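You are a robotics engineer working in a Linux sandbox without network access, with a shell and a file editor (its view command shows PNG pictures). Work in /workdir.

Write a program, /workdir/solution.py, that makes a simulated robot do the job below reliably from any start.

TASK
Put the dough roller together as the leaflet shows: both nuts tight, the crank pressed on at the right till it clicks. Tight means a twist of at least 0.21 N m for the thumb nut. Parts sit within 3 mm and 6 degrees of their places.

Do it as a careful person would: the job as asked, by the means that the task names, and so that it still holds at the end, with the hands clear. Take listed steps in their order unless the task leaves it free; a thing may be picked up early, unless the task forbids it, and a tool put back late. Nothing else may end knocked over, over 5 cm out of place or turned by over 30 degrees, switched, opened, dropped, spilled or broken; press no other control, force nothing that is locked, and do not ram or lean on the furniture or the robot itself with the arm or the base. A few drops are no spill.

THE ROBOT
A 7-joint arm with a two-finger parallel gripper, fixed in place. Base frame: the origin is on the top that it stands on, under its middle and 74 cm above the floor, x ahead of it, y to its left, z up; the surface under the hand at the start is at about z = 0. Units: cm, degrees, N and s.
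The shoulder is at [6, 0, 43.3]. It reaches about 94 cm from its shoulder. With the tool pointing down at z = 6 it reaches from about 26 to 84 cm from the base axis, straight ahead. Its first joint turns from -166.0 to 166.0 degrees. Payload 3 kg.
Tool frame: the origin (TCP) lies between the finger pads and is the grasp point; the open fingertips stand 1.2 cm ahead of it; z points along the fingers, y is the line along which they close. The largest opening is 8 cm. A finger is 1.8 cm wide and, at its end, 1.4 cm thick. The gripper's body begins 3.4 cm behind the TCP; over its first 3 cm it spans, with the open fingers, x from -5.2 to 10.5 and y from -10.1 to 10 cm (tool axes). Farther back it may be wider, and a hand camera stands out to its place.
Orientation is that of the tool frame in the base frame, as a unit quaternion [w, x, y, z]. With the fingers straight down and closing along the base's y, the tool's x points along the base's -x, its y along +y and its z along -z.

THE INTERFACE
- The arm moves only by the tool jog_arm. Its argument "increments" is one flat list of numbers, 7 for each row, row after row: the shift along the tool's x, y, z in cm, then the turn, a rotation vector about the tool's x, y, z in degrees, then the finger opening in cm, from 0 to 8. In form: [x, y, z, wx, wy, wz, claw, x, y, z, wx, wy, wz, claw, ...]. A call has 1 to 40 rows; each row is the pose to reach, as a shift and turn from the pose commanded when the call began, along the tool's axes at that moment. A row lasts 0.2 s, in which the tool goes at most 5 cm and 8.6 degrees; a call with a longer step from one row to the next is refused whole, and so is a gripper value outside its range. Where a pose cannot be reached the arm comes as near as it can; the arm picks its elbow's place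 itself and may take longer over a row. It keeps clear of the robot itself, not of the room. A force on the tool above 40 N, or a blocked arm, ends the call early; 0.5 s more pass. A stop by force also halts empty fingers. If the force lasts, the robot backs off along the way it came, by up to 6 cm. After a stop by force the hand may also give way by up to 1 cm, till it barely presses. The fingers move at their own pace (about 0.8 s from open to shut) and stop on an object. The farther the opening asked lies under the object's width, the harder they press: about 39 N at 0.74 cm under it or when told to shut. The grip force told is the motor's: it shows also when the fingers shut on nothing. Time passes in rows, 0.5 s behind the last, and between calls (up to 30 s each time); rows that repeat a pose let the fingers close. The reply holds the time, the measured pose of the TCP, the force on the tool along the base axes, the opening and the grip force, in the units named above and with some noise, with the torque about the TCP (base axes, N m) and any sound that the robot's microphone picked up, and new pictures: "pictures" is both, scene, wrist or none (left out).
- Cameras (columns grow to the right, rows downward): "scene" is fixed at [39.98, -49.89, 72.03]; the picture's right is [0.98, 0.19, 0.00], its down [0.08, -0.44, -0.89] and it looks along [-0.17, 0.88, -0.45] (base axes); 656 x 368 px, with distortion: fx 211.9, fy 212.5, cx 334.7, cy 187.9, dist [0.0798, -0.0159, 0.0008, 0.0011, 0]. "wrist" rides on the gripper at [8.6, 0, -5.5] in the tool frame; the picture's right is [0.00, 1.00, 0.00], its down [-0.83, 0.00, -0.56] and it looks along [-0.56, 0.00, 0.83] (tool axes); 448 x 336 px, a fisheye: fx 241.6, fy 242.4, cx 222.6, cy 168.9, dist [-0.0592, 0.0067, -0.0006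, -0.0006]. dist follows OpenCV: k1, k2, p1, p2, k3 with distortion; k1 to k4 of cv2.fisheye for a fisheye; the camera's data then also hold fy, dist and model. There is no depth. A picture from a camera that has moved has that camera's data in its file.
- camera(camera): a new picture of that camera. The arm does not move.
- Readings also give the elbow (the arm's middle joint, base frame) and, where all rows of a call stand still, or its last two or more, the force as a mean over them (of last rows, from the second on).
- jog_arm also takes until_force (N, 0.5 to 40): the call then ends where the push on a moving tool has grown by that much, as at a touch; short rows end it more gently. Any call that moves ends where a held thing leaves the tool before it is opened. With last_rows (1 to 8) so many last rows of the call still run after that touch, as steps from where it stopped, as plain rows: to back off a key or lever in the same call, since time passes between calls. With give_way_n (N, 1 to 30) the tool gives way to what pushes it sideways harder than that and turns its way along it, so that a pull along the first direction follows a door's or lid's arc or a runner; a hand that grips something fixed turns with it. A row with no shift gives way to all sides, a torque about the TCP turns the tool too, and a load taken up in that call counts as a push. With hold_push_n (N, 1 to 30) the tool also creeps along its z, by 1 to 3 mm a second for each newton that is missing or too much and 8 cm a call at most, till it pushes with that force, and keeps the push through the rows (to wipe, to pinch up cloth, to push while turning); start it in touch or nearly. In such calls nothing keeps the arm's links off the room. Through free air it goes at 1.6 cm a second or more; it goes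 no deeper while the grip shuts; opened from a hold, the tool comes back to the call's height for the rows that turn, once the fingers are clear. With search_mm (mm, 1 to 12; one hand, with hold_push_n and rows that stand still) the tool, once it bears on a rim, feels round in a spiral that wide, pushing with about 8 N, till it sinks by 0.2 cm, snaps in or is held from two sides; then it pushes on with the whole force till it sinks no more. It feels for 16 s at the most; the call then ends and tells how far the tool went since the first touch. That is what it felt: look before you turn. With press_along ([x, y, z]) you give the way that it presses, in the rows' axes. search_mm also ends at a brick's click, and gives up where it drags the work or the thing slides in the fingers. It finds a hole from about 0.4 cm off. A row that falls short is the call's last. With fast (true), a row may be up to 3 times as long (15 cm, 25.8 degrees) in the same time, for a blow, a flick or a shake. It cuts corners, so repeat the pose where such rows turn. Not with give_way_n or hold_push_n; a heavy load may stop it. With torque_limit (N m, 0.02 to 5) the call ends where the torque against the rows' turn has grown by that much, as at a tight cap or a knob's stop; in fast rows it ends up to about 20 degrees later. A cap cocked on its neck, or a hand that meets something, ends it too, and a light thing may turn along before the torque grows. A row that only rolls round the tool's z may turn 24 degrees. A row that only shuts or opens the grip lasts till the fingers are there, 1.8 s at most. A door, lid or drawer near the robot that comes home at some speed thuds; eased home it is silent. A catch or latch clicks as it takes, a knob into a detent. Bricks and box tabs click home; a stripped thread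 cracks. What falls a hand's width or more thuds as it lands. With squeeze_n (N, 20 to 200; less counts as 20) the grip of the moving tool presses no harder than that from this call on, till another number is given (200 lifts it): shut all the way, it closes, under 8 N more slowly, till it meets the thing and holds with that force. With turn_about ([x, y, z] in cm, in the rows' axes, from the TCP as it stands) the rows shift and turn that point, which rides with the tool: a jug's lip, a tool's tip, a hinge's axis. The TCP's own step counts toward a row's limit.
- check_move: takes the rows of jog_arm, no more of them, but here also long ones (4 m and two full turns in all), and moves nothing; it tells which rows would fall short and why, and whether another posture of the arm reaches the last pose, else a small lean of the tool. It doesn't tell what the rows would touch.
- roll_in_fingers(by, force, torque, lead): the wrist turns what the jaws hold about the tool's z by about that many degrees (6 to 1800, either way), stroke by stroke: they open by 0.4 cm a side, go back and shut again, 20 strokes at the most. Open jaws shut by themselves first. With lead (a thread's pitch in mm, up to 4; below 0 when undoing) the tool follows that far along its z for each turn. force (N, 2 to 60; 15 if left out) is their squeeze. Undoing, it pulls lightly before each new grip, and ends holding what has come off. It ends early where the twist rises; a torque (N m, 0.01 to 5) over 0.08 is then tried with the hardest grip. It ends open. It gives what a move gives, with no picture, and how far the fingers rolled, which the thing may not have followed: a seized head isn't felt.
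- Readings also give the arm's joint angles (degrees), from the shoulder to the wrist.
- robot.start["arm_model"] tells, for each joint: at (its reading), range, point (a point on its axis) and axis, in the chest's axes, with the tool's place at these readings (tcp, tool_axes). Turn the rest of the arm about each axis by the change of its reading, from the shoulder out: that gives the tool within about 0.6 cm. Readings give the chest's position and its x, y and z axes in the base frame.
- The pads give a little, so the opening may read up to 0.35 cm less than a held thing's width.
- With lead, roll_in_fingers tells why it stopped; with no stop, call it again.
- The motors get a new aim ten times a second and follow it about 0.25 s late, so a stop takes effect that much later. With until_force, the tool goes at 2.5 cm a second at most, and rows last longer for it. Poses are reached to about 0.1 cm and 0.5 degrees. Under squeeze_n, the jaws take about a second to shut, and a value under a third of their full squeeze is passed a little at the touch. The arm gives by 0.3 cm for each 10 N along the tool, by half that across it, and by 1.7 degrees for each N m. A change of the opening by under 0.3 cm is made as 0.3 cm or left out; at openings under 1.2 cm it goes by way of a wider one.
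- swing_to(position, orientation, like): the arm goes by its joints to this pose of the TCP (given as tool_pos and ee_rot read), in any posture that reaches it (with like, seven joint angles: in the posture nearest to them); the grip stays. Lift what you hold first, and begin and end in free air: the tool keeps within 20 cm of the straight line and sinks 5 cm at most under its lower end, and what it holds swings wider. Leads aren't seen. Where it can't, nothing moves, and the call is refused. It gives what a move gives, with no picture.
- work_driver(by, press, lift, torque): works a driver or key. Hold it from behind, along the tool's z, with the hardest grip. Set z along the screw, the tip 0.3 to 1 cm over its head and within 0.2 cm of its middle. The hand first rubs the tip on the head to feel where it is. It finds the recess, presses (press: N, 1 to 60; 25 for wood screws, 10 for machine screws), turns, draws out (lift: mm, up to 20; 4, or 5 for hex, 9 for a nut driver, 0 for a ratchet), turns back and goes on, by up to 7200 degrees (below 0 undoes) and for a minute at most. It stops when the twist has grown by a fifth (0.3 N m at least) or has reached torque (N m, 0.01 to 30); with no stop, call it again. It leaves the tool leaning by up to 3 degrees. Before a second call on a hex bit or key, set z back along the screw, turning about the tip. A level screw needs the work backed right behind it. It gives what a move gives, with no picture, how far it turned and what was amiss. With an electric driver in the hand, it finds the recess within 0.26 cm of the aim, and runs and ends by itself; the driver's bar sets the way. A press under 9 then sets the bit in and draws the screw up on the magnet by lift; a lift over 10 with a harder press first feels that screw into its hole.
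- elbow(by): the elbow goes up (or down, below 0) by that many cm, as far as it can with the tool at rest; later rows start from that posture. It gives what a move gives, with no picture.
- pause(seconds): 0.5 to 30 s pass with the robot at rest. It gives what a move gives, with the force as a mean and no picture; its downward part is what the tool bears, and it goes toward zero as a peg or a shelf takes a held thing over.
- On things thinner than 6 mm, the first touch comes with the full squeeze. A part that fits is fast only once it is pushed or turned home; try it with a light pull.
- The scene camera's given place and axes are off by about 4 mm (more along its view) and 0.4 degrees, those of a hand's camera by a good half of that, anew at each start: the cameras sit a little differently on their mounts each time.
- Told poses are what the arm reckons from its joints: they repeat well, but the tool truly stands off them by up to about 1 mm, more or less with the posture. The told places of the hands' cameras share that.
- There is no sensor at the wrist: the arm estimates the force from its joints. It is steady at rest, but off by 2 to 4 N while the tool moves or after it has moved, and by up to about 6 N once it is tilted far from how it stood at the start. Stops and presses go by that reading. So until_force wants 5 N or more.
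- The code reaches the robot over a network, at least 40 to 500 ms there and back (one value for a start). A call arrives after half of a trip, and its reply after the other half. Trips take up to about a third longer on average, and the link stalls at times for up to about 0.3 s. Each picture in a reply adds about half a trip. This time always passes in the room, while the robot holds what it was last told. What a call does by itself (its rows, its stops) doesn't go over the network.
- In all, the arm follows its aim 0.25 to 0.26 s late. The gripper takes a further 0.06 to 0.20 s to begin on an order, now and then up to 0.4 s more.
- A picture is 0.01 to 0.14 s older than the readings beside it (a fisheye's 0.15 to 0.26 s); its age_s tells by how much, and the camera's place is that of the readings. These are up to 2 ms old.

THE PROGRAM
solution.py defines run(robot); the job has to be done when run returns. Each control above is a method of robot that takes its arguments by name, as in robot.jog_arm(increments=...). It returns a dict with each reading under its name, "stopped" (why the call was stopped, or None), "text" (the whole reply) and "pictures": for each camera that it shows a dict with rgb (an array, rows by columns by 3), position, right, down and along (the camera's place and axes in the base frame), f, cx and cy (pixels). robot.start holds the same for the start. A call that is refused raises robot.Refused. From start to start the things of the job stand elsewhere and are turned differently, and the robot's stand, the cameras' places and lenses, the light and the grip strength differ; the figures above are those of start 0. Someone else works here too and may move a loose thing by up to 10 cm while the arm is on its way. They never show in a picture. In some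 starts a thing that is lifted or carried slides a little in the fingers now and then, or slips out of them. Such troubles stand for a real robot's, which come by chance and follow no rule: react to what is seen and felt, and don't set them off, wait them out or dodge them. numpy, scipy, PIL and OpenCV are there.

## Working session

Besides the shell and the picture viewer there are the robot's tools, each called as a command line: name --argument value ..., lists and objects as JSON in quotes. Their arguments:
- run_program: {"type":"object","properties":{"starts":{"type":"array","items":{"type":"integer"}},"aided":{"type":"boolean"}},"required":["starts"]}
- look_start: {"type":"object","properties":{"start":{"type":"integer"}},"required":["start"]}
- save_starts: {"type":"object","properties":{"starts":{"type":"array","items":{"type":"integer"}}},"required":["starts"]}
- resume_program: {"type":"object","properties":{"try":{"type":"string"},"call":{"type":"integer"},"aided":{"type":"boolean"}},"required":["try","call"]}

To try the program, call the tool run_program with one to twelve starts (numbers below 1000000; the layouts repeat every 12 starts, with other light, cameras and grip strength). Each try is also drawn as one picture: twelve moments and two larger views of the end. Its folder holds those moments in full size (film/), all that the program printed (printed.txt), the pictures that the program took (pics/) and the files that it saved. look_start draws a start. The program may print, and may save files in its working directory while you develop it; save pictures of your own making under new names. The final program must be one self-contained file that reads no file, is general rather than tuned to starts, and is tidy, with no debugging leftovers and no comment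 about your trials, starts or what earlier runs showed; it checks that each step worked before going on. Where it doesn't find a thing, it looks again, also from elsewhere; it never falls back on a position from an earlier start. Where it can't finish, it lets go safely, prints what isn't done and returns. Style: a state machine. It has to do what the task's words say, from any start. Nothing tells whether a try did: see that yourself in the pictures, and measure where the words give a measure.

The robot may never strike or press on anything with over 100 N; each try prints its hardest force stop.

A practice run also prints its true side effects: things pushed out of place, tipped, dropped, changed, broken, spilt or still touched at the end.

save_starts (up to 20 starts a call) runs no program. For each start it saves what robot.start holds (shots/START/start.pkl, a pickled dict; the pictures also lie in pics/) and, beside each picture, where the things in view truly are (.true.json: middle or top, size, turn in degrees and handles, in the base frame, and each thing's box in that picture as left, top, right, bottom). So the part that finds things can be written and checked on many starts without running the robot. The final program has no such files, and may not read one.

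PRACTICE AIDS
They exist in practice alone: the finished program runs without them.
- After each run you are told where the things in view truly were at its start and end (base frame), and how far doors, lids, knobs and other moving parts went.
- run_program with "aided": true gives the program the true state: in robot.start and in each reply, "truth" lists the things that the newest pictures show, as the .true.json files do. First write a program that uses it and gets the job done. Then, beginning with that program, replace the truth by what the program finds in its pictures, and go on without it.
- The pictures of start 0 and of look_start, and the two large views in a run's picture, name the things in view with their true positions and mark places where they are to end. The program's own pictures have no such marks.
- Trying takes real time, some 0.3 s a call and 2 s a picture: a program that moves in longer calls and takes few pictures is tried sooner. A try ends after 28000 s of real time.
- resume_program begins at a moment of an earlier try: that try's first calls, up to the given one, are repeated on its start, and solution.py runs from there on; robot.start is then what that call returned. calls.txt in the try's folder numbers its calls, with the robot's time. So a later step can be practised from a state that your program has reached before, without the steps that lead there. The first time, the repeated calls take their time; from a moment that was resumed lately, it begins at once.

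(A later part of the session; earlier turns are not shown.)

run_program --starts '[34,35,36,37,38,39,40,41,42,43,44,45]'

```text
start 34: the program ran to its end; ended at 1132 s after 400 calls; force stops 0; side effects: none; picture: runs/039_start34/film.png
truly, at the start (base frame, cm): roller base middle [40.9, -32.6, 6.5], turned -45.0 degrees; bearing block middle [22.4, -30.2, 1.9], turned -63.0 degrees; bearing block middle [18.1, -21.6, 1.9], turned -44.0 degrees; bearing block middle [50.8, -53.1, 1.9], turned -40.0 degrees; bearing block middle [54.7, -55.2, 1.9], turned -55.0 degrees; plain roller middle [23.5, -12.1, 2.3], turned 30.0 degrees; drive roller middle [31.1, -8.8, 2.3], turned -150.0 degrees; dough shelf middle [20.6, -40.3, 3.1], turned -36.0 degrees; top block middle [56.0, -37.1, 0.8], turned -42.0 degrees; dough shelf middle [34.5, -50.3, 3.1], turned -76.0 degrees; top block middle [51.1, -45.7, 0.8], turned -43.0 degrees; tie bar middle [69.2, -45.0, 0.4], turned -57.0 degrees; thumb nut middle [64.3, -51.2, 0.8], turned -40.0 degrees; thumb nut middle [59.3, -64.4, 0.8], turned -84.0 degrees; roller crank middle [47.1, -63.3, 1.1], turned 54.0 degrees
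truly, at the end (base frame, cm): roller base middle [40.8, -32.6, 6.5], turned -45.0 degrees; bearing block middle [35.1, -26.9, 3.2], turned 135.0 degrees; bearing block middle [46.6, -38.3, 3.2], turned -45.0 degrees; bearing block middle [35.1, -26.9, 6.9], turned -45.0 degrees; bearing block middle [46.6, -38.3, 6.9], turned 135.0 degrees; plain roller middle [40.9, -32.6, 4.4], turned 45.0 degrees; drive roller middle [41.6, -33.2, 8.1], turned -135.0 degrees; dough shelf middle [44.2, -29.3, 4.5], turned -45.0 degrees; top block middle [35.1, -26.9, 9.6], turned -45.0 degrees; dough shelf middle [37.5, -35.9, 4.5], turned -45.0 degrees; top block middle [46.6, -38.3, 9.6], turned -45.0 degrees; tie bar middle [42.2, -31.3, 10.8], turned -45.0 degrees; thumb nut middle [47.9, -37.0, 12.0], turned 106.0 degrees; thumb nut middle [36.5, -25.5, 12.0], turned -26.0 degrees; roller crank middle [49.8, -41.0, 5.4], turned 45.0 degrees; roller leaflet middle [61.6, -13.8, 13.3], turned -43.0 degrees
Trouble in 'approach': the dough shelf is not where it was
The dough roller is put together: both nuts are tight and the crank has clicked on.

start 35: the program ran to its end; ended at 1111 s after 377 calls; force stops 1, the hardest at 40 N; side effects: none; picture: runs/039_start35/film.png
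truly, at the start (base frame, cm): roller base middle [51.8, 2.2, 6.5], turned 9.0 degrees; bearing block middle [38.3, -3.7, 1.9], turned 4.0 degrees; bearing block middle [32.4, -7.4, 1.9], turned -28.0 degrees; bearing block middle [68.1, -0.1, 1.9], turned 13.0 degrees; bearing block middle [74.7, -0.4, 1.9], turned 32.0 degrees; plain roller middle [28.4, 7.3, 2.3], turned 93.0 degrees; drive roller middle [29.0, 15.6, 2.3], turned -87.0 degrees; dough shelf middle [43.7, -13.8, 3.1], turned -29.0 degrees; top block middle [70.8, 8.5, 0.8], turned -25.0 degrees; dough shelf middle [69.7, -11.5, 3.1], turned -5.0 degrees; top block middle [81.3, -1.0, 0.8], turned 33.0 degrees; tie bar middle [85.1, 17.7, 0.4], turned -15.0 degrees; thumb nut middle [82.4, 8.1, 0.8], turned 35.0 degrees; thumb nut middle [88.8, -2.0, 0.8], turned -25.0 degrees; roller crank middle [85.2, -11.5, 1.1], turned 97.0 degrees
truly, at the end (base frame, cm): roller base middle [51.7, 2.3, 6.5], turned 8.0 degrees; bearing block middle [43.7, 1.2, 6.9], turned 7.0 degrees; bearing block middle [59.8, 3.4, 6.9], turned 8.0 degrees; bearing block middle [43.8, 1.1, 3.2], turned 8.0 degrees; plain roller middle [51.8, 2.3, 4.4], turned 99.0 degrees; drive roller middle [52.7, 2.5, 8.1], turned -82.0 degrees; dough shelf middle [51.1, 6.9, 4.5], turned 8.0 degrees; top block middle [59.8, 3.4, 9.6], turned -172.0 degrees; dough shelf middle [52.5, -2.4, 4.5], turned -172.0 degrees; top block middle [43.7, 1.1, 9.6], turned 7.0 degrees; tie bar middle [51.5, 4.1, 10.8], turned -172.0 degrees; thumb nut middle [59.5, 5.3, 12.0], turned -92.0 degrees; thumb nut middle [43.4, 3.0, 12.0], turned 21.0 degrees; roller crank middle [63.9, 4.1, 5.3], turned 129.0 degrees; roller leaflet middle [49.9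, 32.2, 13.3], turned 2.0 degrees; roller rest middle [28.2, 11.5, 0.8], turned 3.0 degrees
The dough roller is put together: both nuts are tight and the crank has clicked on.

start 36: the program ran to its end; ended at 1100 s after 383 calls; force stops 0; side effects: none; picture: runs/039_start36/film.png
truly, at the start (base frame, cm): roller base middle [47.9, 14.9, 6.5], turned -3.0 degrees; bearing block middle [27.1, 5.9, 1.9], turned 10.0 degrees; bearing block middle [19.7, -0.2, 1.9], turned 22.0 degrees; bearing block middle [60.8, 7.8, 1.9], turned 12.0 degrees; bearing block middle [67.8, 9.7, 1.9], turned -18.0 degrees; plain roller middle [22.0, 17.3, 2.3], turned 72.0 degrees; drive roller middle [25.5, 24.8, 2.3], turned -108.0 degrees; dough shelf middle [40.0, -6.1, 3.1], turned 0.0 degrees; top block middle [62.3, 16.7, 0.8], turned -10.0 degrees; dough shelf middle [55.9, -2.5, 3.1], turned -13.0 degrees; top block middle [69.0, 17.3, 0.8], turned -22.0 degrees; tie bar middle [72.3, 25.9, 0.4], turned 18.0 degrees; thumb nut middle [83.2, 11.9, 0.8], turned -1.0 degrees; thumb nut middle [76.5, 12.7, 0.8], turned 16.0 degrees; roller crank middle [73.0, -4.5, 1.1], turned 115.0 degrees; roller leaflet middle [43.2, 43.5, 13.3], turned 4.0 degrees
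truly, at the end (base frame, cm): roller base middle [47.9, 15.0, 6.5], turned -3.0 degrees; bearing block middle [56.0, 14.5, 6.9], turned -3.0 degrees; bearing block middle [39.8, 15.3, 6.9], turned -3.0 degrees; bearing block middle [39.7, 15.3, 3.2], turned -3.0 degrees; bearing block middle [55.9, 14.6, 3.2], turned 177.0 degrees; plain roller middle [47.8, 14.9, 4.4], turned 87.0 degrees; drive roller middle [48.8, 14.9, 8.1], turned -93.0 degrees; dough shelf middle [47.6, 10.2, 4.5], turned 177.0 degrees; top block middle [39.8, 15.4, 9.6], turned -3.0 degrees; dough shelf middle [48.1, 19.6, 4.5], turned -3.0 degrees; top block middle [56.0, 14.5, 9.6], turned -3.0 degrees; tie bar middle [48.0, 16.8, 10.8], turned 177.0 degrees; thumb nut middle [39.9, 17.3, 12.0], turned 11.0 degrees; thumb nut middle [56.1, 16.4, 12.0], turned 178.0 degrees; roller crank middle [60.2, 14.5, 5.3], turned 87.0 degrees; roller leaflet middle [43.2, 43.5, 13.3], turned 4.0 degrees
The dough roller is put together: both nuts are tight and the crank has clicked on.

start 37: the program ran to its end; ended at 1119 s after 377 calls; force stops 0; side effects: none; picture: runs/039_start37/film.png
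truly, at the start (base frame, cm): roller base middle [40.4, -38.3, 6.5], turned -49.0 degrees; bearing block middle [20.3, -31.1, 1.9], turned -24.0 degrees; bearing block middle [20.6, -22.6, 1.9], turned -79.0 degrees; bearing block middle [50.4, -51.6, 1.9], turned -34.0 degrees; bearing block middle [43.1, -63.7, 1.9], turned -52.0 degrees; plain roller middle [29.8, -18.7, 2.3], turned 50.0 degrees; drive roller middle [35.8, -13.0, 2.3], turned -130.0 degrees; dough shelf middle [24.7, -46.2, 3.1], turned -40.0 degrees; top block middle [60.6, -39.3, 0.8], turned -49.0 degrees; dough shelf middle [34.7, -57.3, 3.1], turned -47.0 degrees; top block middle [52.3, -60.3, 0.8], turned -54.0 degrees; tie bar middle [70.5, -51.2, 0.4], turned -43.0 degrees; thumb nut middle [59.4, -61.2, 0.8], turned -74.0 degrees; thumb nut middle [69.9, -43.3, 0.8], turned -41.0 degrees; roller crank middle [49.7, -70.2, 1.1], turned 29.0 degrees; roller rest middle [32.4, -15.6, 0.8], turned -40.0 degrees
truly, at the end (base frame, cm): roller base middle [40.4, -38.3, 6.5], turned -50.0 degrees; bearing block middle [35.1, -32.2, 3.2], turned -49.0 degrees; bearing block middle [45.6, -44.6, 6.9], turned -50.0 degrees; bearing block middle [45.7, -44.5, 3.2], turned -50.0 degrees; bearing block middle [35.1, -32.2, 6.9], turned 131.0 degrees; plain roller middle [40.5, -38.4, 4.4], turned 41.0 degrees; drive roller middle [41.1, -39.1, 8.1], turned -140.0 degrees; dough shelf middle [43.9, -35.3, 4.5], turned -49.0 degrees; top block middle [45.6, -44.5, 9.6], turned -50.0 degrees; dough shelf middle [36.8, -41.4, 4.5], turned -49.0 degrees; top block middle [35.2, -32.2, 9.6], turned 130.0 degrees; tie bar middle [41.8, -37.2, 10.8], turned 130.0 degrees; thumb nut middle [36.6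, -30.9, 12.0], turned -145.0 degrees; thumb nut middle [47.1, -43.2, 12.0], turned 163.0 degrees; roller crank middle [48.6, -47.6, 5.3], turned 40.0 degrees; roller rest middle [32.4, -15.6, 0.8], turned -40.0 degrees
The dough roller is put together: both nuts are tight and the crank has clicked on.

start 38: the program ran to its end; ended at 678 s after 312 calls; force stops 1, the hardest at 40 N; side effects: none; picture: runs/039_start38/film.png
truly, at the start (base frame, cm): roller base middle [41.3, -34.6, 6.5], turned -65.0 degrees; bearing block middle [27.8, -27.3, 1.9], turned -32.0 degrees; bearing block middle [20.0, -21.4, 1.9], turned -74.0 degrees; bearing block middle [48.1, -53.5, 1.9], turned -17.0 degrees; bearing block middle [55.4, -57.8, 1.9], turned -48.0 degrees; plain roller middle [24.7, -11.1, 2.3], turned 31.0 degrees; drive roller middle [32.3, -7.7, 2.3], turned -149.0 degrees; dough shelf middle [18.8, -41.7, 3.1], turned -50.0 degrees; top block middle [59.4, -41.2, 0.8], turned -76.0 degrees; dough shelf middle [38.2, -55.8, 3.1], turned -59.0 degrees; top block middle [56.2, -48.6, 0.8], turned -60.0 degrees; tie bar middle [71.4, -49.9, 0.4], turned -49.0 degrees; thumb nut middle [62.8, -61.3, 0.8], turned -37.0 degrees; thumb nut middle [63.7, -53.8, 0.8], turned -71.0 degrees; roller crank middle [46.3, -66.6, 1.1], turned 45.0 degrees
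truly, at the end (base frame, cm): roller base middle [41.2, -34.6, 6.5], turned -66.0 degrees; bearing block middle [44.6, -42.0, 3.2], turned -66.0 degrees; bearing block middle [37.8, -27.2, 6.9], turned -65.0 degrees; bearing block middle [44.6, -42.0, 6.9], turned 114.0 degrees; plain roller middle [41.3, -34.6, 4.4], turned 25.0 degrees; drive roller middle [41.7, -35.5, 8.1], turned 25.0 degrees; dough shelf middle [37.0, -36.6, 4.5], turned -66.0 degrees; top block middle [37.9, -27.2, 9.6], turned -65.0 degrees; dough shelf middle [45.5, -32.7, 4.5], turned -65.0 degrees; top block middle [44.6, -41.9, 9.6], turned 115.0 degrees; tie bar middle [62.4, -42.8, 0.4], turned -49.0 degrees; thumb nut middle [62.8, -61.3, 0.8], turned -37.0 degrees; thumb nut middle [63.7, -53.8, 0.8], turned -71.0 degrees; roller crank middle [46.3, -66.6, 1.1], turned 45.0 degrees; roller leaflet middle [66.3, -25.2, 13.3], turned -47.0 degrees
Not done: tie bar, right thumb nut, left thumb nut, crank

start 39: the program ran to its end; ended at 2300 s after 903 calls; force stops 0; side effects: none; picture: runs/039_start39/film.png
truly, at the start (base frame, cm): roller base middle [40.9, -34.1, 6.5], turned -22.0 degrees; bearing block middle [23.7, -28.3, 1.9], turned -35.0 degrees; bearing block middle [16.0, -27.5, 1.9], turned -16.0 degrees; bearing block middle [48.8, -49.6, 1.9], turned -31.0 degrees; bearing block middle [49.4, -56.3, 1.9], turned -40.0 degrees; plain roller middle [21.5, -13.0, 2.3], turned 38.0 degrees; drive roller middle [28.5, -8.8, 2.3], turned -142.0 degrees; dough shelf middle [20.8, -43.3, 3.1], turned -49.0 degrees; top block middle [58.4, -40.2, 0.8], turned -65.0 degrees; dough shelf middle [37.5, -57.9, 3.1], turned -34.0 degrees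; top block middle [56.8, -50.6, 0.8], turned -42.0 degrees; tie bar middle [73.9, -46.3, 0.4], turned -44.0 degrees; thumb nut middle [65.4, -51.6, 0.8], turned -60.0 degrees; thumb nut middle [62.5, -60.7, 0.8], turned -79.0 degrees; roller crank middle [54.2, -66.0, 1.1], turned 51.0 degrees; roller leaflet middle [60.5, -13.1, 13.3], turned -50.0 degrees
truly, at the end (base frame, cm): roller base middle [40.9, -33.9, 6.5], turned -21.0 degrees; bearing block middle [48.5, -36.8, 6.9], turned -21.0 degrees; bearing block middle [33.3, -31.0, 6.9], turned -21.0 degrees; bearing block middle [33.3, -31.0, 3.2], turned -21.0 degrees; plain roller middle [41.0, -33.9, 4.4], turned 70.0 degrees; drive roller middle [42.0, -34.3, 8.1], turned -111.0 degrees; dough shelf middle [39.3, -38.3, 4.5], turned 159.0 degrees; top block middle [48.5, -36.7, 9.6], turned 159.0 degrees; dough shelf middle [42.6, -29.5, 4.5], turned -20.0 degrees; top block middle [33.3, -31.1, 9.6], turned -21.0 degrees; tie bar middle [41.6, -32.2, 10.8], turned 159.0 degrees; thumb nut middle [49.1, -35.0, 12.6], turned 102.0 degrees; thumb nut middle [33.1, -51.1, 0.8], turned 18.0 degrees; roller crank middle [54.2, -66.0, 1.1], turned 51.0 degrees
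Trouble in 'grasp': the fingers did not shut on the dough shelf as they should
Trouble in 'grasp': stopped in row 12: the held thing left the tool; the commanded pose is now the measured one
Trouble in 'verify': the right thumb nut is not in its place
Trouble in 'insert': the right thumb nut does not go in
Trouble in 'insert': the right thumb nut does not go in
Trouble in 'insert': the right thumb nut does not go in
Trouble in 'carry': stopped in row 3: the force on the tool changed by as much as was asked; the commanded pose now lies on the row's line, as far along as the tool got
Trouble in 'insert': the right thumb nut does not go in
Trouble in 'insert': the right thumb nut does not go in
Trouble in 'insert': the right thumb nut does not go in
Trouble in 'insert': the right thumb nut does not go in
Not done: right thumb nut, left thumb nut, crank

start 40: the program ran to its end; ended at 1192 s after 371 calls; force stops 0; side effects: none; picture: runs/039_start40/film.png
truly, at the start (base frame, cm): roller base middle [42.6, -35.9, 6.5], turned -60.0 degrees; bearing block middle [30.3, -27.2, 1.9], turned -63.0 degrees; bearing block middle [17.1, -32.1, 1.9], turned -33.0 degrees; bearing block middle [44.3, -57.5, 1.9], turned -26.0 degrees; bearing block middle [49.0, -50.5, 1.9], turned -62.0 degrees; plain roller middle [26.2, -11.0, 2.3], turned 52.0 degrees; drive roller middle [32.0, -5.1, 2.3], turned -128.0 degrees; dough shelf middle [22.9, -44.5, 3.1], turned -45.0 degrees; top block middle [59.4, -45.4, 0.8], turned -74.0 degrees; dough shelf middle [34.8, -53.2, 3.1], turned -47.0 degrees; top block middle [61.9, -56.4, 0.8], turned -49.0 degrees; tie bar middle [63.6, -35.4, 0.4], turned -43.0 degrees; thumb nut middle [57.3, -64.6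, 0.8], turned -39.0 degrees; thumb nut middle [66.9, -47.8, 0.8], turned -41.0 degrees; roller crank middle [48.3, -67.4, 1.1], turned 48.0 degrees; roller leaflet middle [61.4, -10.0, 13.3], turned -43.0 degrees
truly, at the end (base frame, cm): roller base middle [42.6, -35.9, 6.5], turned -60.0 degrees; bearing block middle [46.7, -42.9, 3.2], turned -60.0 degrees; bearing block middle [38.6, -28.9, 3.2], turned 120.0 degrees; bearing block middle [46.8, -42.9, 6.9], turned 120.0 degrees; bearing block middle [38.6, -28.9, 6.9], turned -60.0 degrees; plain roller middle [42.6, -35.9, 4.4], turned 30.0 degrees; drive roller middle [43.2, -36.7, 8.1], turned -150.0 degrees; dough shelf middle [38.5, -38.2, 4.5], turned 120.0 degrees; top block middle [46.8, -42.9, 9.6], turned -60.0 degrees; dough shelf middle [46.7, -33.6, 4.5], turned 120.0 degrees; top block middle [38.6, -28.9, 9.6], turned 120.0 degrees; tie bar middle [44.3, -35.0, 10.8], turned 120.0 degrees; thumb nut middle [40.2, -27.9, 12.0], turned 1.0 degrees; thumb nut middle [48.3, -42.0, 12.0], turned 93.0 degrees; roller crank middle [49.1, -46.4, 5.3], turned 30.0 degrees; roller leaflet middle [61.4, -10.0, 13.3], turned -43.0 degrees
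The dough roller is put together: both nuts are tight and the crank has clicked on.

start 41: the program ran to its end; ended at 1245 s after 462 calls; force stops 0; side effects: none; picture: runs/039_start41/film.png
truly, at the start (base frame, cm): roller base middle [52.8, 3.6, 6.5], turned 28.0 degrees; bearing block middle [36.2, -4.3, 1.9], turned -22.0 degrees; bearing block middle [29.8, -6.9, 1.9], turned 28.0 degrees; bearing block middle [70.9, -1.9, 1.9], turned -14.0 degrees; bearing block middle [77.9, -0.2, 1.9], turned 14.0 degrees; plain roller middle [24.1, 6.2, 2.3], turned 80.0 degrees; drive roller middle [26.5, 14.1, 2.3], turned -100.0 degrees; dough shelf middle [42.3, -14.1, 3.1], turned -6.0 degrees; top block middle [73.3, 6.9, 0.8], turned 8.0 degrees; dough shelf middle [65.6, -16.1, 3.1], turned 2.0 degrees; top block middle [78.4, 7.7, 0.8], turned 13.0 degrees; tie bar middle [77.5, 13.9, 0.4], turned 3.0 degrees; thumb nut middle [90.1, 0.8, 0.8], turned -6.0 degrees; thumb nut middle [84.3, -4.9, 0.8], turned 3.0 degrees; roller crank middle [85.4, -13.4, 1.1], turned 102.0 degrees
truly, at the end (base frame, cm): roller base middle [52.8, 3.9, 6.5], turned 30.0 degrees; bearing block middle [59.9, 7.9, 6.9], turned -150.0 degrees; bearing block middle [45.7, -0.2, 7.0], turned 30.0 degrees; bearing block middle [45.7, -0.1, 3.3], turned -151.0 degrees; plain roller middle [52.9, 4.0, 4.4], turned 119.0 degrees; drive roller middle [53.7, 4.4, 8.1], turned 120.0 degrees; dough shelf middle [50.5, 7.9, 4.5], turned -150.0 degrees; top block middle [59.9, 7.8, 9.6], turned -151.0 degrees; dough shelf middle [55.1, -0.3, 4.5], turned 30.0 degrees; top block middle [45.7, -0.2, 9.6], turned 30.0 degrees; tie bar middle [51.8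, 5.5, 10.8], turned -151.0 degrees; thumb nut middle [95.9, -3.0, 0.8], turned -11.0 degrees; thumb nut middle [58.9, 9.5, 12.0], turned -110.0 degrees; roller crank middle [85.4, -13.4, 1.1], turned 102.0 degrees; roller leaflet middle [59.8, 33.9, 13.3], turned 7.0 degrees; roller rest middle [24.8, 10.3, 0.8], turned -10.0 degrees
Trouble in 'grasp': stopped in row 6: the held thing left the tool; the commanded pose is now the measured one
Trouble in 'grasp': the fingers did not shut on the thumb nut as they should
Trouble in 'choose': no thumb nut is in reach
Trouble in 'choose': no thumb nut is in reach
Trouble in 'choose': no thumb nut is in reach
Trouble in 'choose': no thumb nut is in reach
Trouble in 'choose': no thumb nut is in reach
Trouble in 'choose': no thumb nut is in reach
Trouble in 'choose': no thumb nut is in reach
Trouble in 'choose': no thumb nut is in reach
Not done: left thumb nut, crank

start 42: the program ran to its end; ended at 1348 s after 512 calls; force stops 0; side effects: none; picture: runs/039_start42/film.png
truly, at the start (base frame, cm): roller base middle [41.7, -32.6, 6.5], turned -44.0 degrees; bearing block middle [24.9, -26.9, 1.9], turned -42.0 degrees; bearing block middle [16.7, -20.4, 1.9], turned -48.0 degrees; bearing block middle [43.5, -50.0, 1.9], turned -37.0 degrees; bearing block middle [52.7, -53.2, 1.9], turned -65.0 degrees; plain roller middle [25.3, -11.2, 2.3], turned 33.0 degrees; drive roller middle [32.7, -7.6, 2.3], turned -147.0 degrees; dough shelf middle [20.2, -37.2, 3.1], turned -27.0 degrees; top block middle [49.3, -44.8, 0.8], turned -63.0 degrees; dough shelf middle [31.0, -48.7, 3.1], turned -50.0 degrees; top block middle [59.0, -53.7, 0.8], turned -56.0 degrees; tie bar middle [65.3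, -45.9, 0.4], turned -45.0 degrees; thumb nut middle [51.8, -66.4, 0.8], turned -42.0 degrees; thumb nut middle [54.9, -62.1, 0.8], turned -32.0 degrees; roller crank middle [43.7, -60.2, 1.1], turned 84.0 degrees; roller leaflet middle [69.3, -22.9, 13.3], turned -33.0 degrees
truly, at the end (base frame, cm): roller base middle [41.7, -32.6, 6.5], turned -44.0 degrees; bearing block middle [47.6, -38.3, 6.9], turned 136.0 degrees; bearing block middle [47.6, -38.3, 3.2], turned -44.0 degrees; bearing block middle [36.0, -27.0, 6.9], turned -44.0 degrees; bearing block middle [35.9, -27.0, 3.2], turned -44.0 degrees; plain roller middle [41.8, -32.7, 4.4], turned 46.0 degrees; drive roller middle [42.5, -33.3, 8.1], turned -134.0 degrees; dough shelf middle [45.0, -29.2, 4.5], turned 136.0 degrees; top block middle [35.9, -27.0, 9.6], turned -44.0 degrees; dough shelf middle [38.5, -36.1, 4.5], turned -44.0 degrees; top block middle [47.6, -38.3, 9.6], turned -44.0 degrees; tie bar middle [43.1, -31.3, 10.8], turned -44.0 degrees; thumb nut middle [37.2, -25.6, 12.0], turned 144.0 degrees; thumb nut middle [48.9, -36.9, 12.0], turned 86.0 degrees; roller crank middle [50.9, -40.9, 5.4], turned 46.0 degrees; roller leaflet middle [69.3, -22.9, 13.3], turned -33.0 degrees
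Trouble in 'align': the base is not where it was
Trouble in 'align': the base is not where it was
Trouble in 'align': the base is not where it was
Trouble in 'align': the base is not where it was
Trouble in 'align': the base is not where it was
Trouble in 'align': the base is not where it was
Trouble in 'align': the base is not where it was
Trouble in 'align': the base is not where it was
The dough roller is put together: both nuts are tight and the crank has clicked on.

start 43: the program ran to its end; ended at 1124 s after 401 calls; force stops 0; side effects: none; picture: runs/039_start43/film.png
truly, at the start (base frame, cm): roller base middle [41.2, -33.9, 6.5], turned -44.0 degrees; bearing block middle [25.8, -27.8, 1.9], turned -26.0 degrees; bearing block middle [21.4, -22.5, 1.9], turned -24.0 degrees; bearing block middle [48.5, -55.5, 1.9], turned -22.0 degrees; bearing block middle [50.3, -45.4, 1.9], turned -53.0 degrees; plain roller middle [24.2, -12.4, 2.3], turned 61.0 degrees; drive roller middle [29.0, -5.7, 2.3], turned -119.0 degrees; dough shelf middle [19.6, -37.1, 3.1], turned -51.0 degrees; top block middle [53.7, -48.5, 0.8], turned -49.0 degrees; dough shelf middle [35.8, -48.6, 3.1], turned -34.0 degrees; top block middle [56.1, -39.2, 0.8], turned -55.0 degrees; tie bar middle [69.0, -46.5, 0.4], turned -48.0 degrees; thumb nut middle [57.8, -60.9, 0.8], turned -24.0 degrees; thumb nut middle [58.8, -54.0, 0.8], turned -18.0 degrees; roller crank middle [49.6, -64.7, 1.1], turned 44.0 degrees
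truly, at the end (base frame, cm): roller base middle [41.2, -33.9, 6.5], turned -44.0 degrees; bearing block middle [35.5, -28.3, 3.2], turned -44.0 degrees; bearing block middle [35.4, -28.3, 6.9], turned -44.0 degrees; bearing block middle [47.1, -39.6, 6.9], turned 136.0 degrees; bearing block middle [47.1, -39.6, 3.2], turned -44.0 degrees; plain roller middle [41.4, -34.0, 4.4], turned 46.0 degrees; drive roller middle [42.0, -34.6, 8.1], turned -134.0 degrees; dough shelf middle [44.6, -30.6, 4.5], turned 136.0 degrees; top block middle [47.1, -39.6, 9.6], turned 136.0 degrees; dough shelf middle [38.0, -37.3, 4.5], turned 136.0 degrees; top block middle [35.5, -28.3, 9.6], turned -44.0 degrees; tie bar middle [42.6, -32.6, 10.8], turned 136.0 degrees; thumb nut middle [36.8, -26.9, 12.0], turned 5.0 degrees; thumb nut middle [48.4, -38.2, 12.0], turned -80.0 degrees; roller crank middle [50.3, -42.3, 5.3], turned 46.0 degrees; roller leaflet middle [65.0, -19.5, 13.3], turned -36.0 degrees
Trouble in 'grasp': the fingers did not shut on the dough shelf as they should
The dough roller is put together: both nuts are tight and the crank has clicked on.

start 44: the program ran to its end; ended at 1681 s after 637 calls; force stops 0; side effects: none; picture: runs/039_start44/film.png
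truly, at the start (base frame, cm): roller base middle [40.9, -36.3, 6.5], turned -41.0 degrees; bearing block middle [29.3, -24.7, 1.9], turned -16.0 degrees; bearing block middle [16.3, -26.7, 1.9], turned -57.0 degrees; bearing block middle [49.2, -53.2, 1.9], turned -42.0 degrees; bearing block middle [45.1, -64.1, 1.9], turned -47.0 degrees; plain roller middle [22.5, -10.9, 2.3], turned 18.0 degrees; drive roller middle [30.6, -9.3, 2.3], turned -162.0 degrees; dough shelf middle [19.9, -42.8, 3.1], turned -44.0 degrees; top block middle [56.9, -31.6, 0.8], turned -31.0 degrees; dough shelf middle [37.8, -55.0, 3.1], turned -26.0 degrees; top block middle [56.7, -40.9, 0.8], turned -74.0 degrees; tie bar middle [72.7, -44.2, 0.4], turned -42.0 degrees; thumb nut middle [62.3, -62.3, 0.8], turned -36.0 degrees; thumb nut middle [56.8, -53.1, 0.8], turned -7.0 degrees; roller crank middle [49.2, -70.3, 1.1], turned 42.0 degrees
truly, at the end (base frame, cm): roller base middle [40.9, -36.3, 6.5], turned -41.0 degrees; bearing block middle [34.8, -30.9, 3.2], turned -41.0 degrees; bearing block middle [47.1, -41.6, 6.9], turned -41.0 degrees; bearing block middle [34.8, -30.9, 6.9], turned 139.0 degrees; bearing block middle [47.1, -41.6, 3.2], turned -41.0 degrees; plain roller middle [41.0, -36.3, 4.4], turned 49.0 degrees; drive roller middle [41.7, -36.8, 8.1], turned -131.0 degrees; dough shelf middle [37.8, -39.8, 4.5], turned 139.0 degrees; top block middle [34.8, -31.0, 9.6], turned 139.0 degrees; dough shelf middle [44.0, -32.7, 4.5], turned 139.0 degrees; top block middle [47.1, -41.6, 9.6], turned 139.0 degrees; tie bar middle [42.2, -34.9, 10.8], turned 139.0 degrees; thumb nut middle [36.0, -29.5, 12.0], turned 19.0 degrees; thumb nut middle [48.3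, -40.1, 12.0], turned -94.0 degrees; roller crank middle [50.3, -44.2, 5.3], turned 50.0 degrees; roller leaflet middle [61.0, -11.0, 13.3], turned -48.0 degrees
Trouble in 'carry': stopped in row 3: the held thing left the tool; the commanded pose is now the measured one
Trouble in 'carry': the held thing left the tool; the commanded pose is now the measured one
Trouble in 'carry': the held thing left the tool; the commanded pose is now the measured one
Trouble in 'carry': stopped in row 5: the held thing left the tool; the commanded pose is now the measured one
Trouble in 'grasp': the fingers did not shut on the top block as they should
The dough roller is put together: both nuts are tight and the crank has clicked on.

start 45: the program ran to its end; ended at 1145 s after 378 calls; force stops 2, the hardest at 40 N; side effects: none; picture: runs/039_start45/film.png
truly, at the start (base frame, cm): roller base middle [29.1, 40.9, 6.5], turned 72.0 degrees; bearing block middle [21.2, 25.8, 1.9], turned 70.0 degrees; bearing block middle [24.0, 16.4, 1.9], turned 51.0 degrees; bearing block middle [44.6, 49.3, 1.9], turned 44.0 degrees; bearing block middle [49.8, 54.8, 1.9], turned 64.0 degrees; plain roller middle [8.5, 28.0, 2.3], turned 144.0 degrees; drive roller middle [2.4, 33.6, 2.3], turned -36.0 degrees; dough shelf middle [34.4, 20.6, 3.1], turned 48.0 degrees; top block middle [38.8, 58.8, 0.8], turned 67.0 degrees; dough shelf middle [53.0, 40.8, 3.1], turned 61.0 degrees; top block middle [45.7, 62.6, 0.8], turned 39.0 degrees; tie bar middle [44.3, 71.9, 0.4], turned 51.0 degrees; thumb nut middle [59.4, 64.2, 0.8], turned 31.0 degrees; thumb nut middle [53.1, 59.3, 0.8], turned 49.0 degrees; roller crank middle [63.4, 50.1, 1.1], turned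 113.0 degrees; roller leaflet middle [7.5, 60.8, 13.3], turned 46.0 degrees
truly, at the end (base frame, cm): roller base middle [29.1, 40.9, 6.5], turned 72.0 degrees; bearing block middle [26.6, 33.2, 6.9], turned 73.0 degrees; bearing block middle [31.6, 48.6, 6.9], turned 72.0 degrees; bearing block middle [26.5, 33.1, 3.2], turned -108.0 degrees; plain roller middle [29.1, 41.0, 4.4], turned -18.0 degrees; drive roller middle [29.3, 41.8, 8.1], turned -18.0 degrees; dough shelf middle [24.6, 42.3, 4.5], turned -108.0 degrees; top block middle [31.6, 48.6, 9.6], turned -109.0 degrees; dough shelf middle [33.5, 39.4, 4.5], turned 72.0 degrees; top block middle [26.5, 33.2, 9.6], turned 72.0 degrees; tie bar middle [27.2, 41.4, 10.8], turned -108.0 degrees; thumb nut middle [24.8, 33.8, 12.0], turned -95.0 degrees; thumb nut middle [29.8, 49.2, 12.0], turned -90.0 degrees; roller crank middle [32.9, 52.6, 5.3], turned -20.0 degrees; roller leaflet middle [7.5, 60.8, 13.3], turned 46.0 degrees; roller rest middle [5.2, 30.4, 0.8], turned 54.0 degrees
The dough roller is put together: both nuts are tight and the crank has clicked on.
```

```bash
cd /workdir && ls && wc -l src/*.py && ls runs | tail -20
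```

```text
build.sh
dev
lg.sh
lg2.sh
pics
res.sh
runs
shots
solution.py
src
src_032
start0
tmp
   234 src/10_geometry.py
   223 src/20_models.py
   265 src/30_fit.py
   217 src/35_find.py
   195 src/40_arm.py
   386 src/50_plan.py
   583 src/60_job.py
  2103 total
037_start27
037_start28
038_start26
038_start29
038_start30
038_start31
038_start32
038_start33
039_start34
039_start35
039_start36
039_start37
039_start38
039_start39
039_start40
039_start41
039_start42
039_start43
039_start44
039_start45
```

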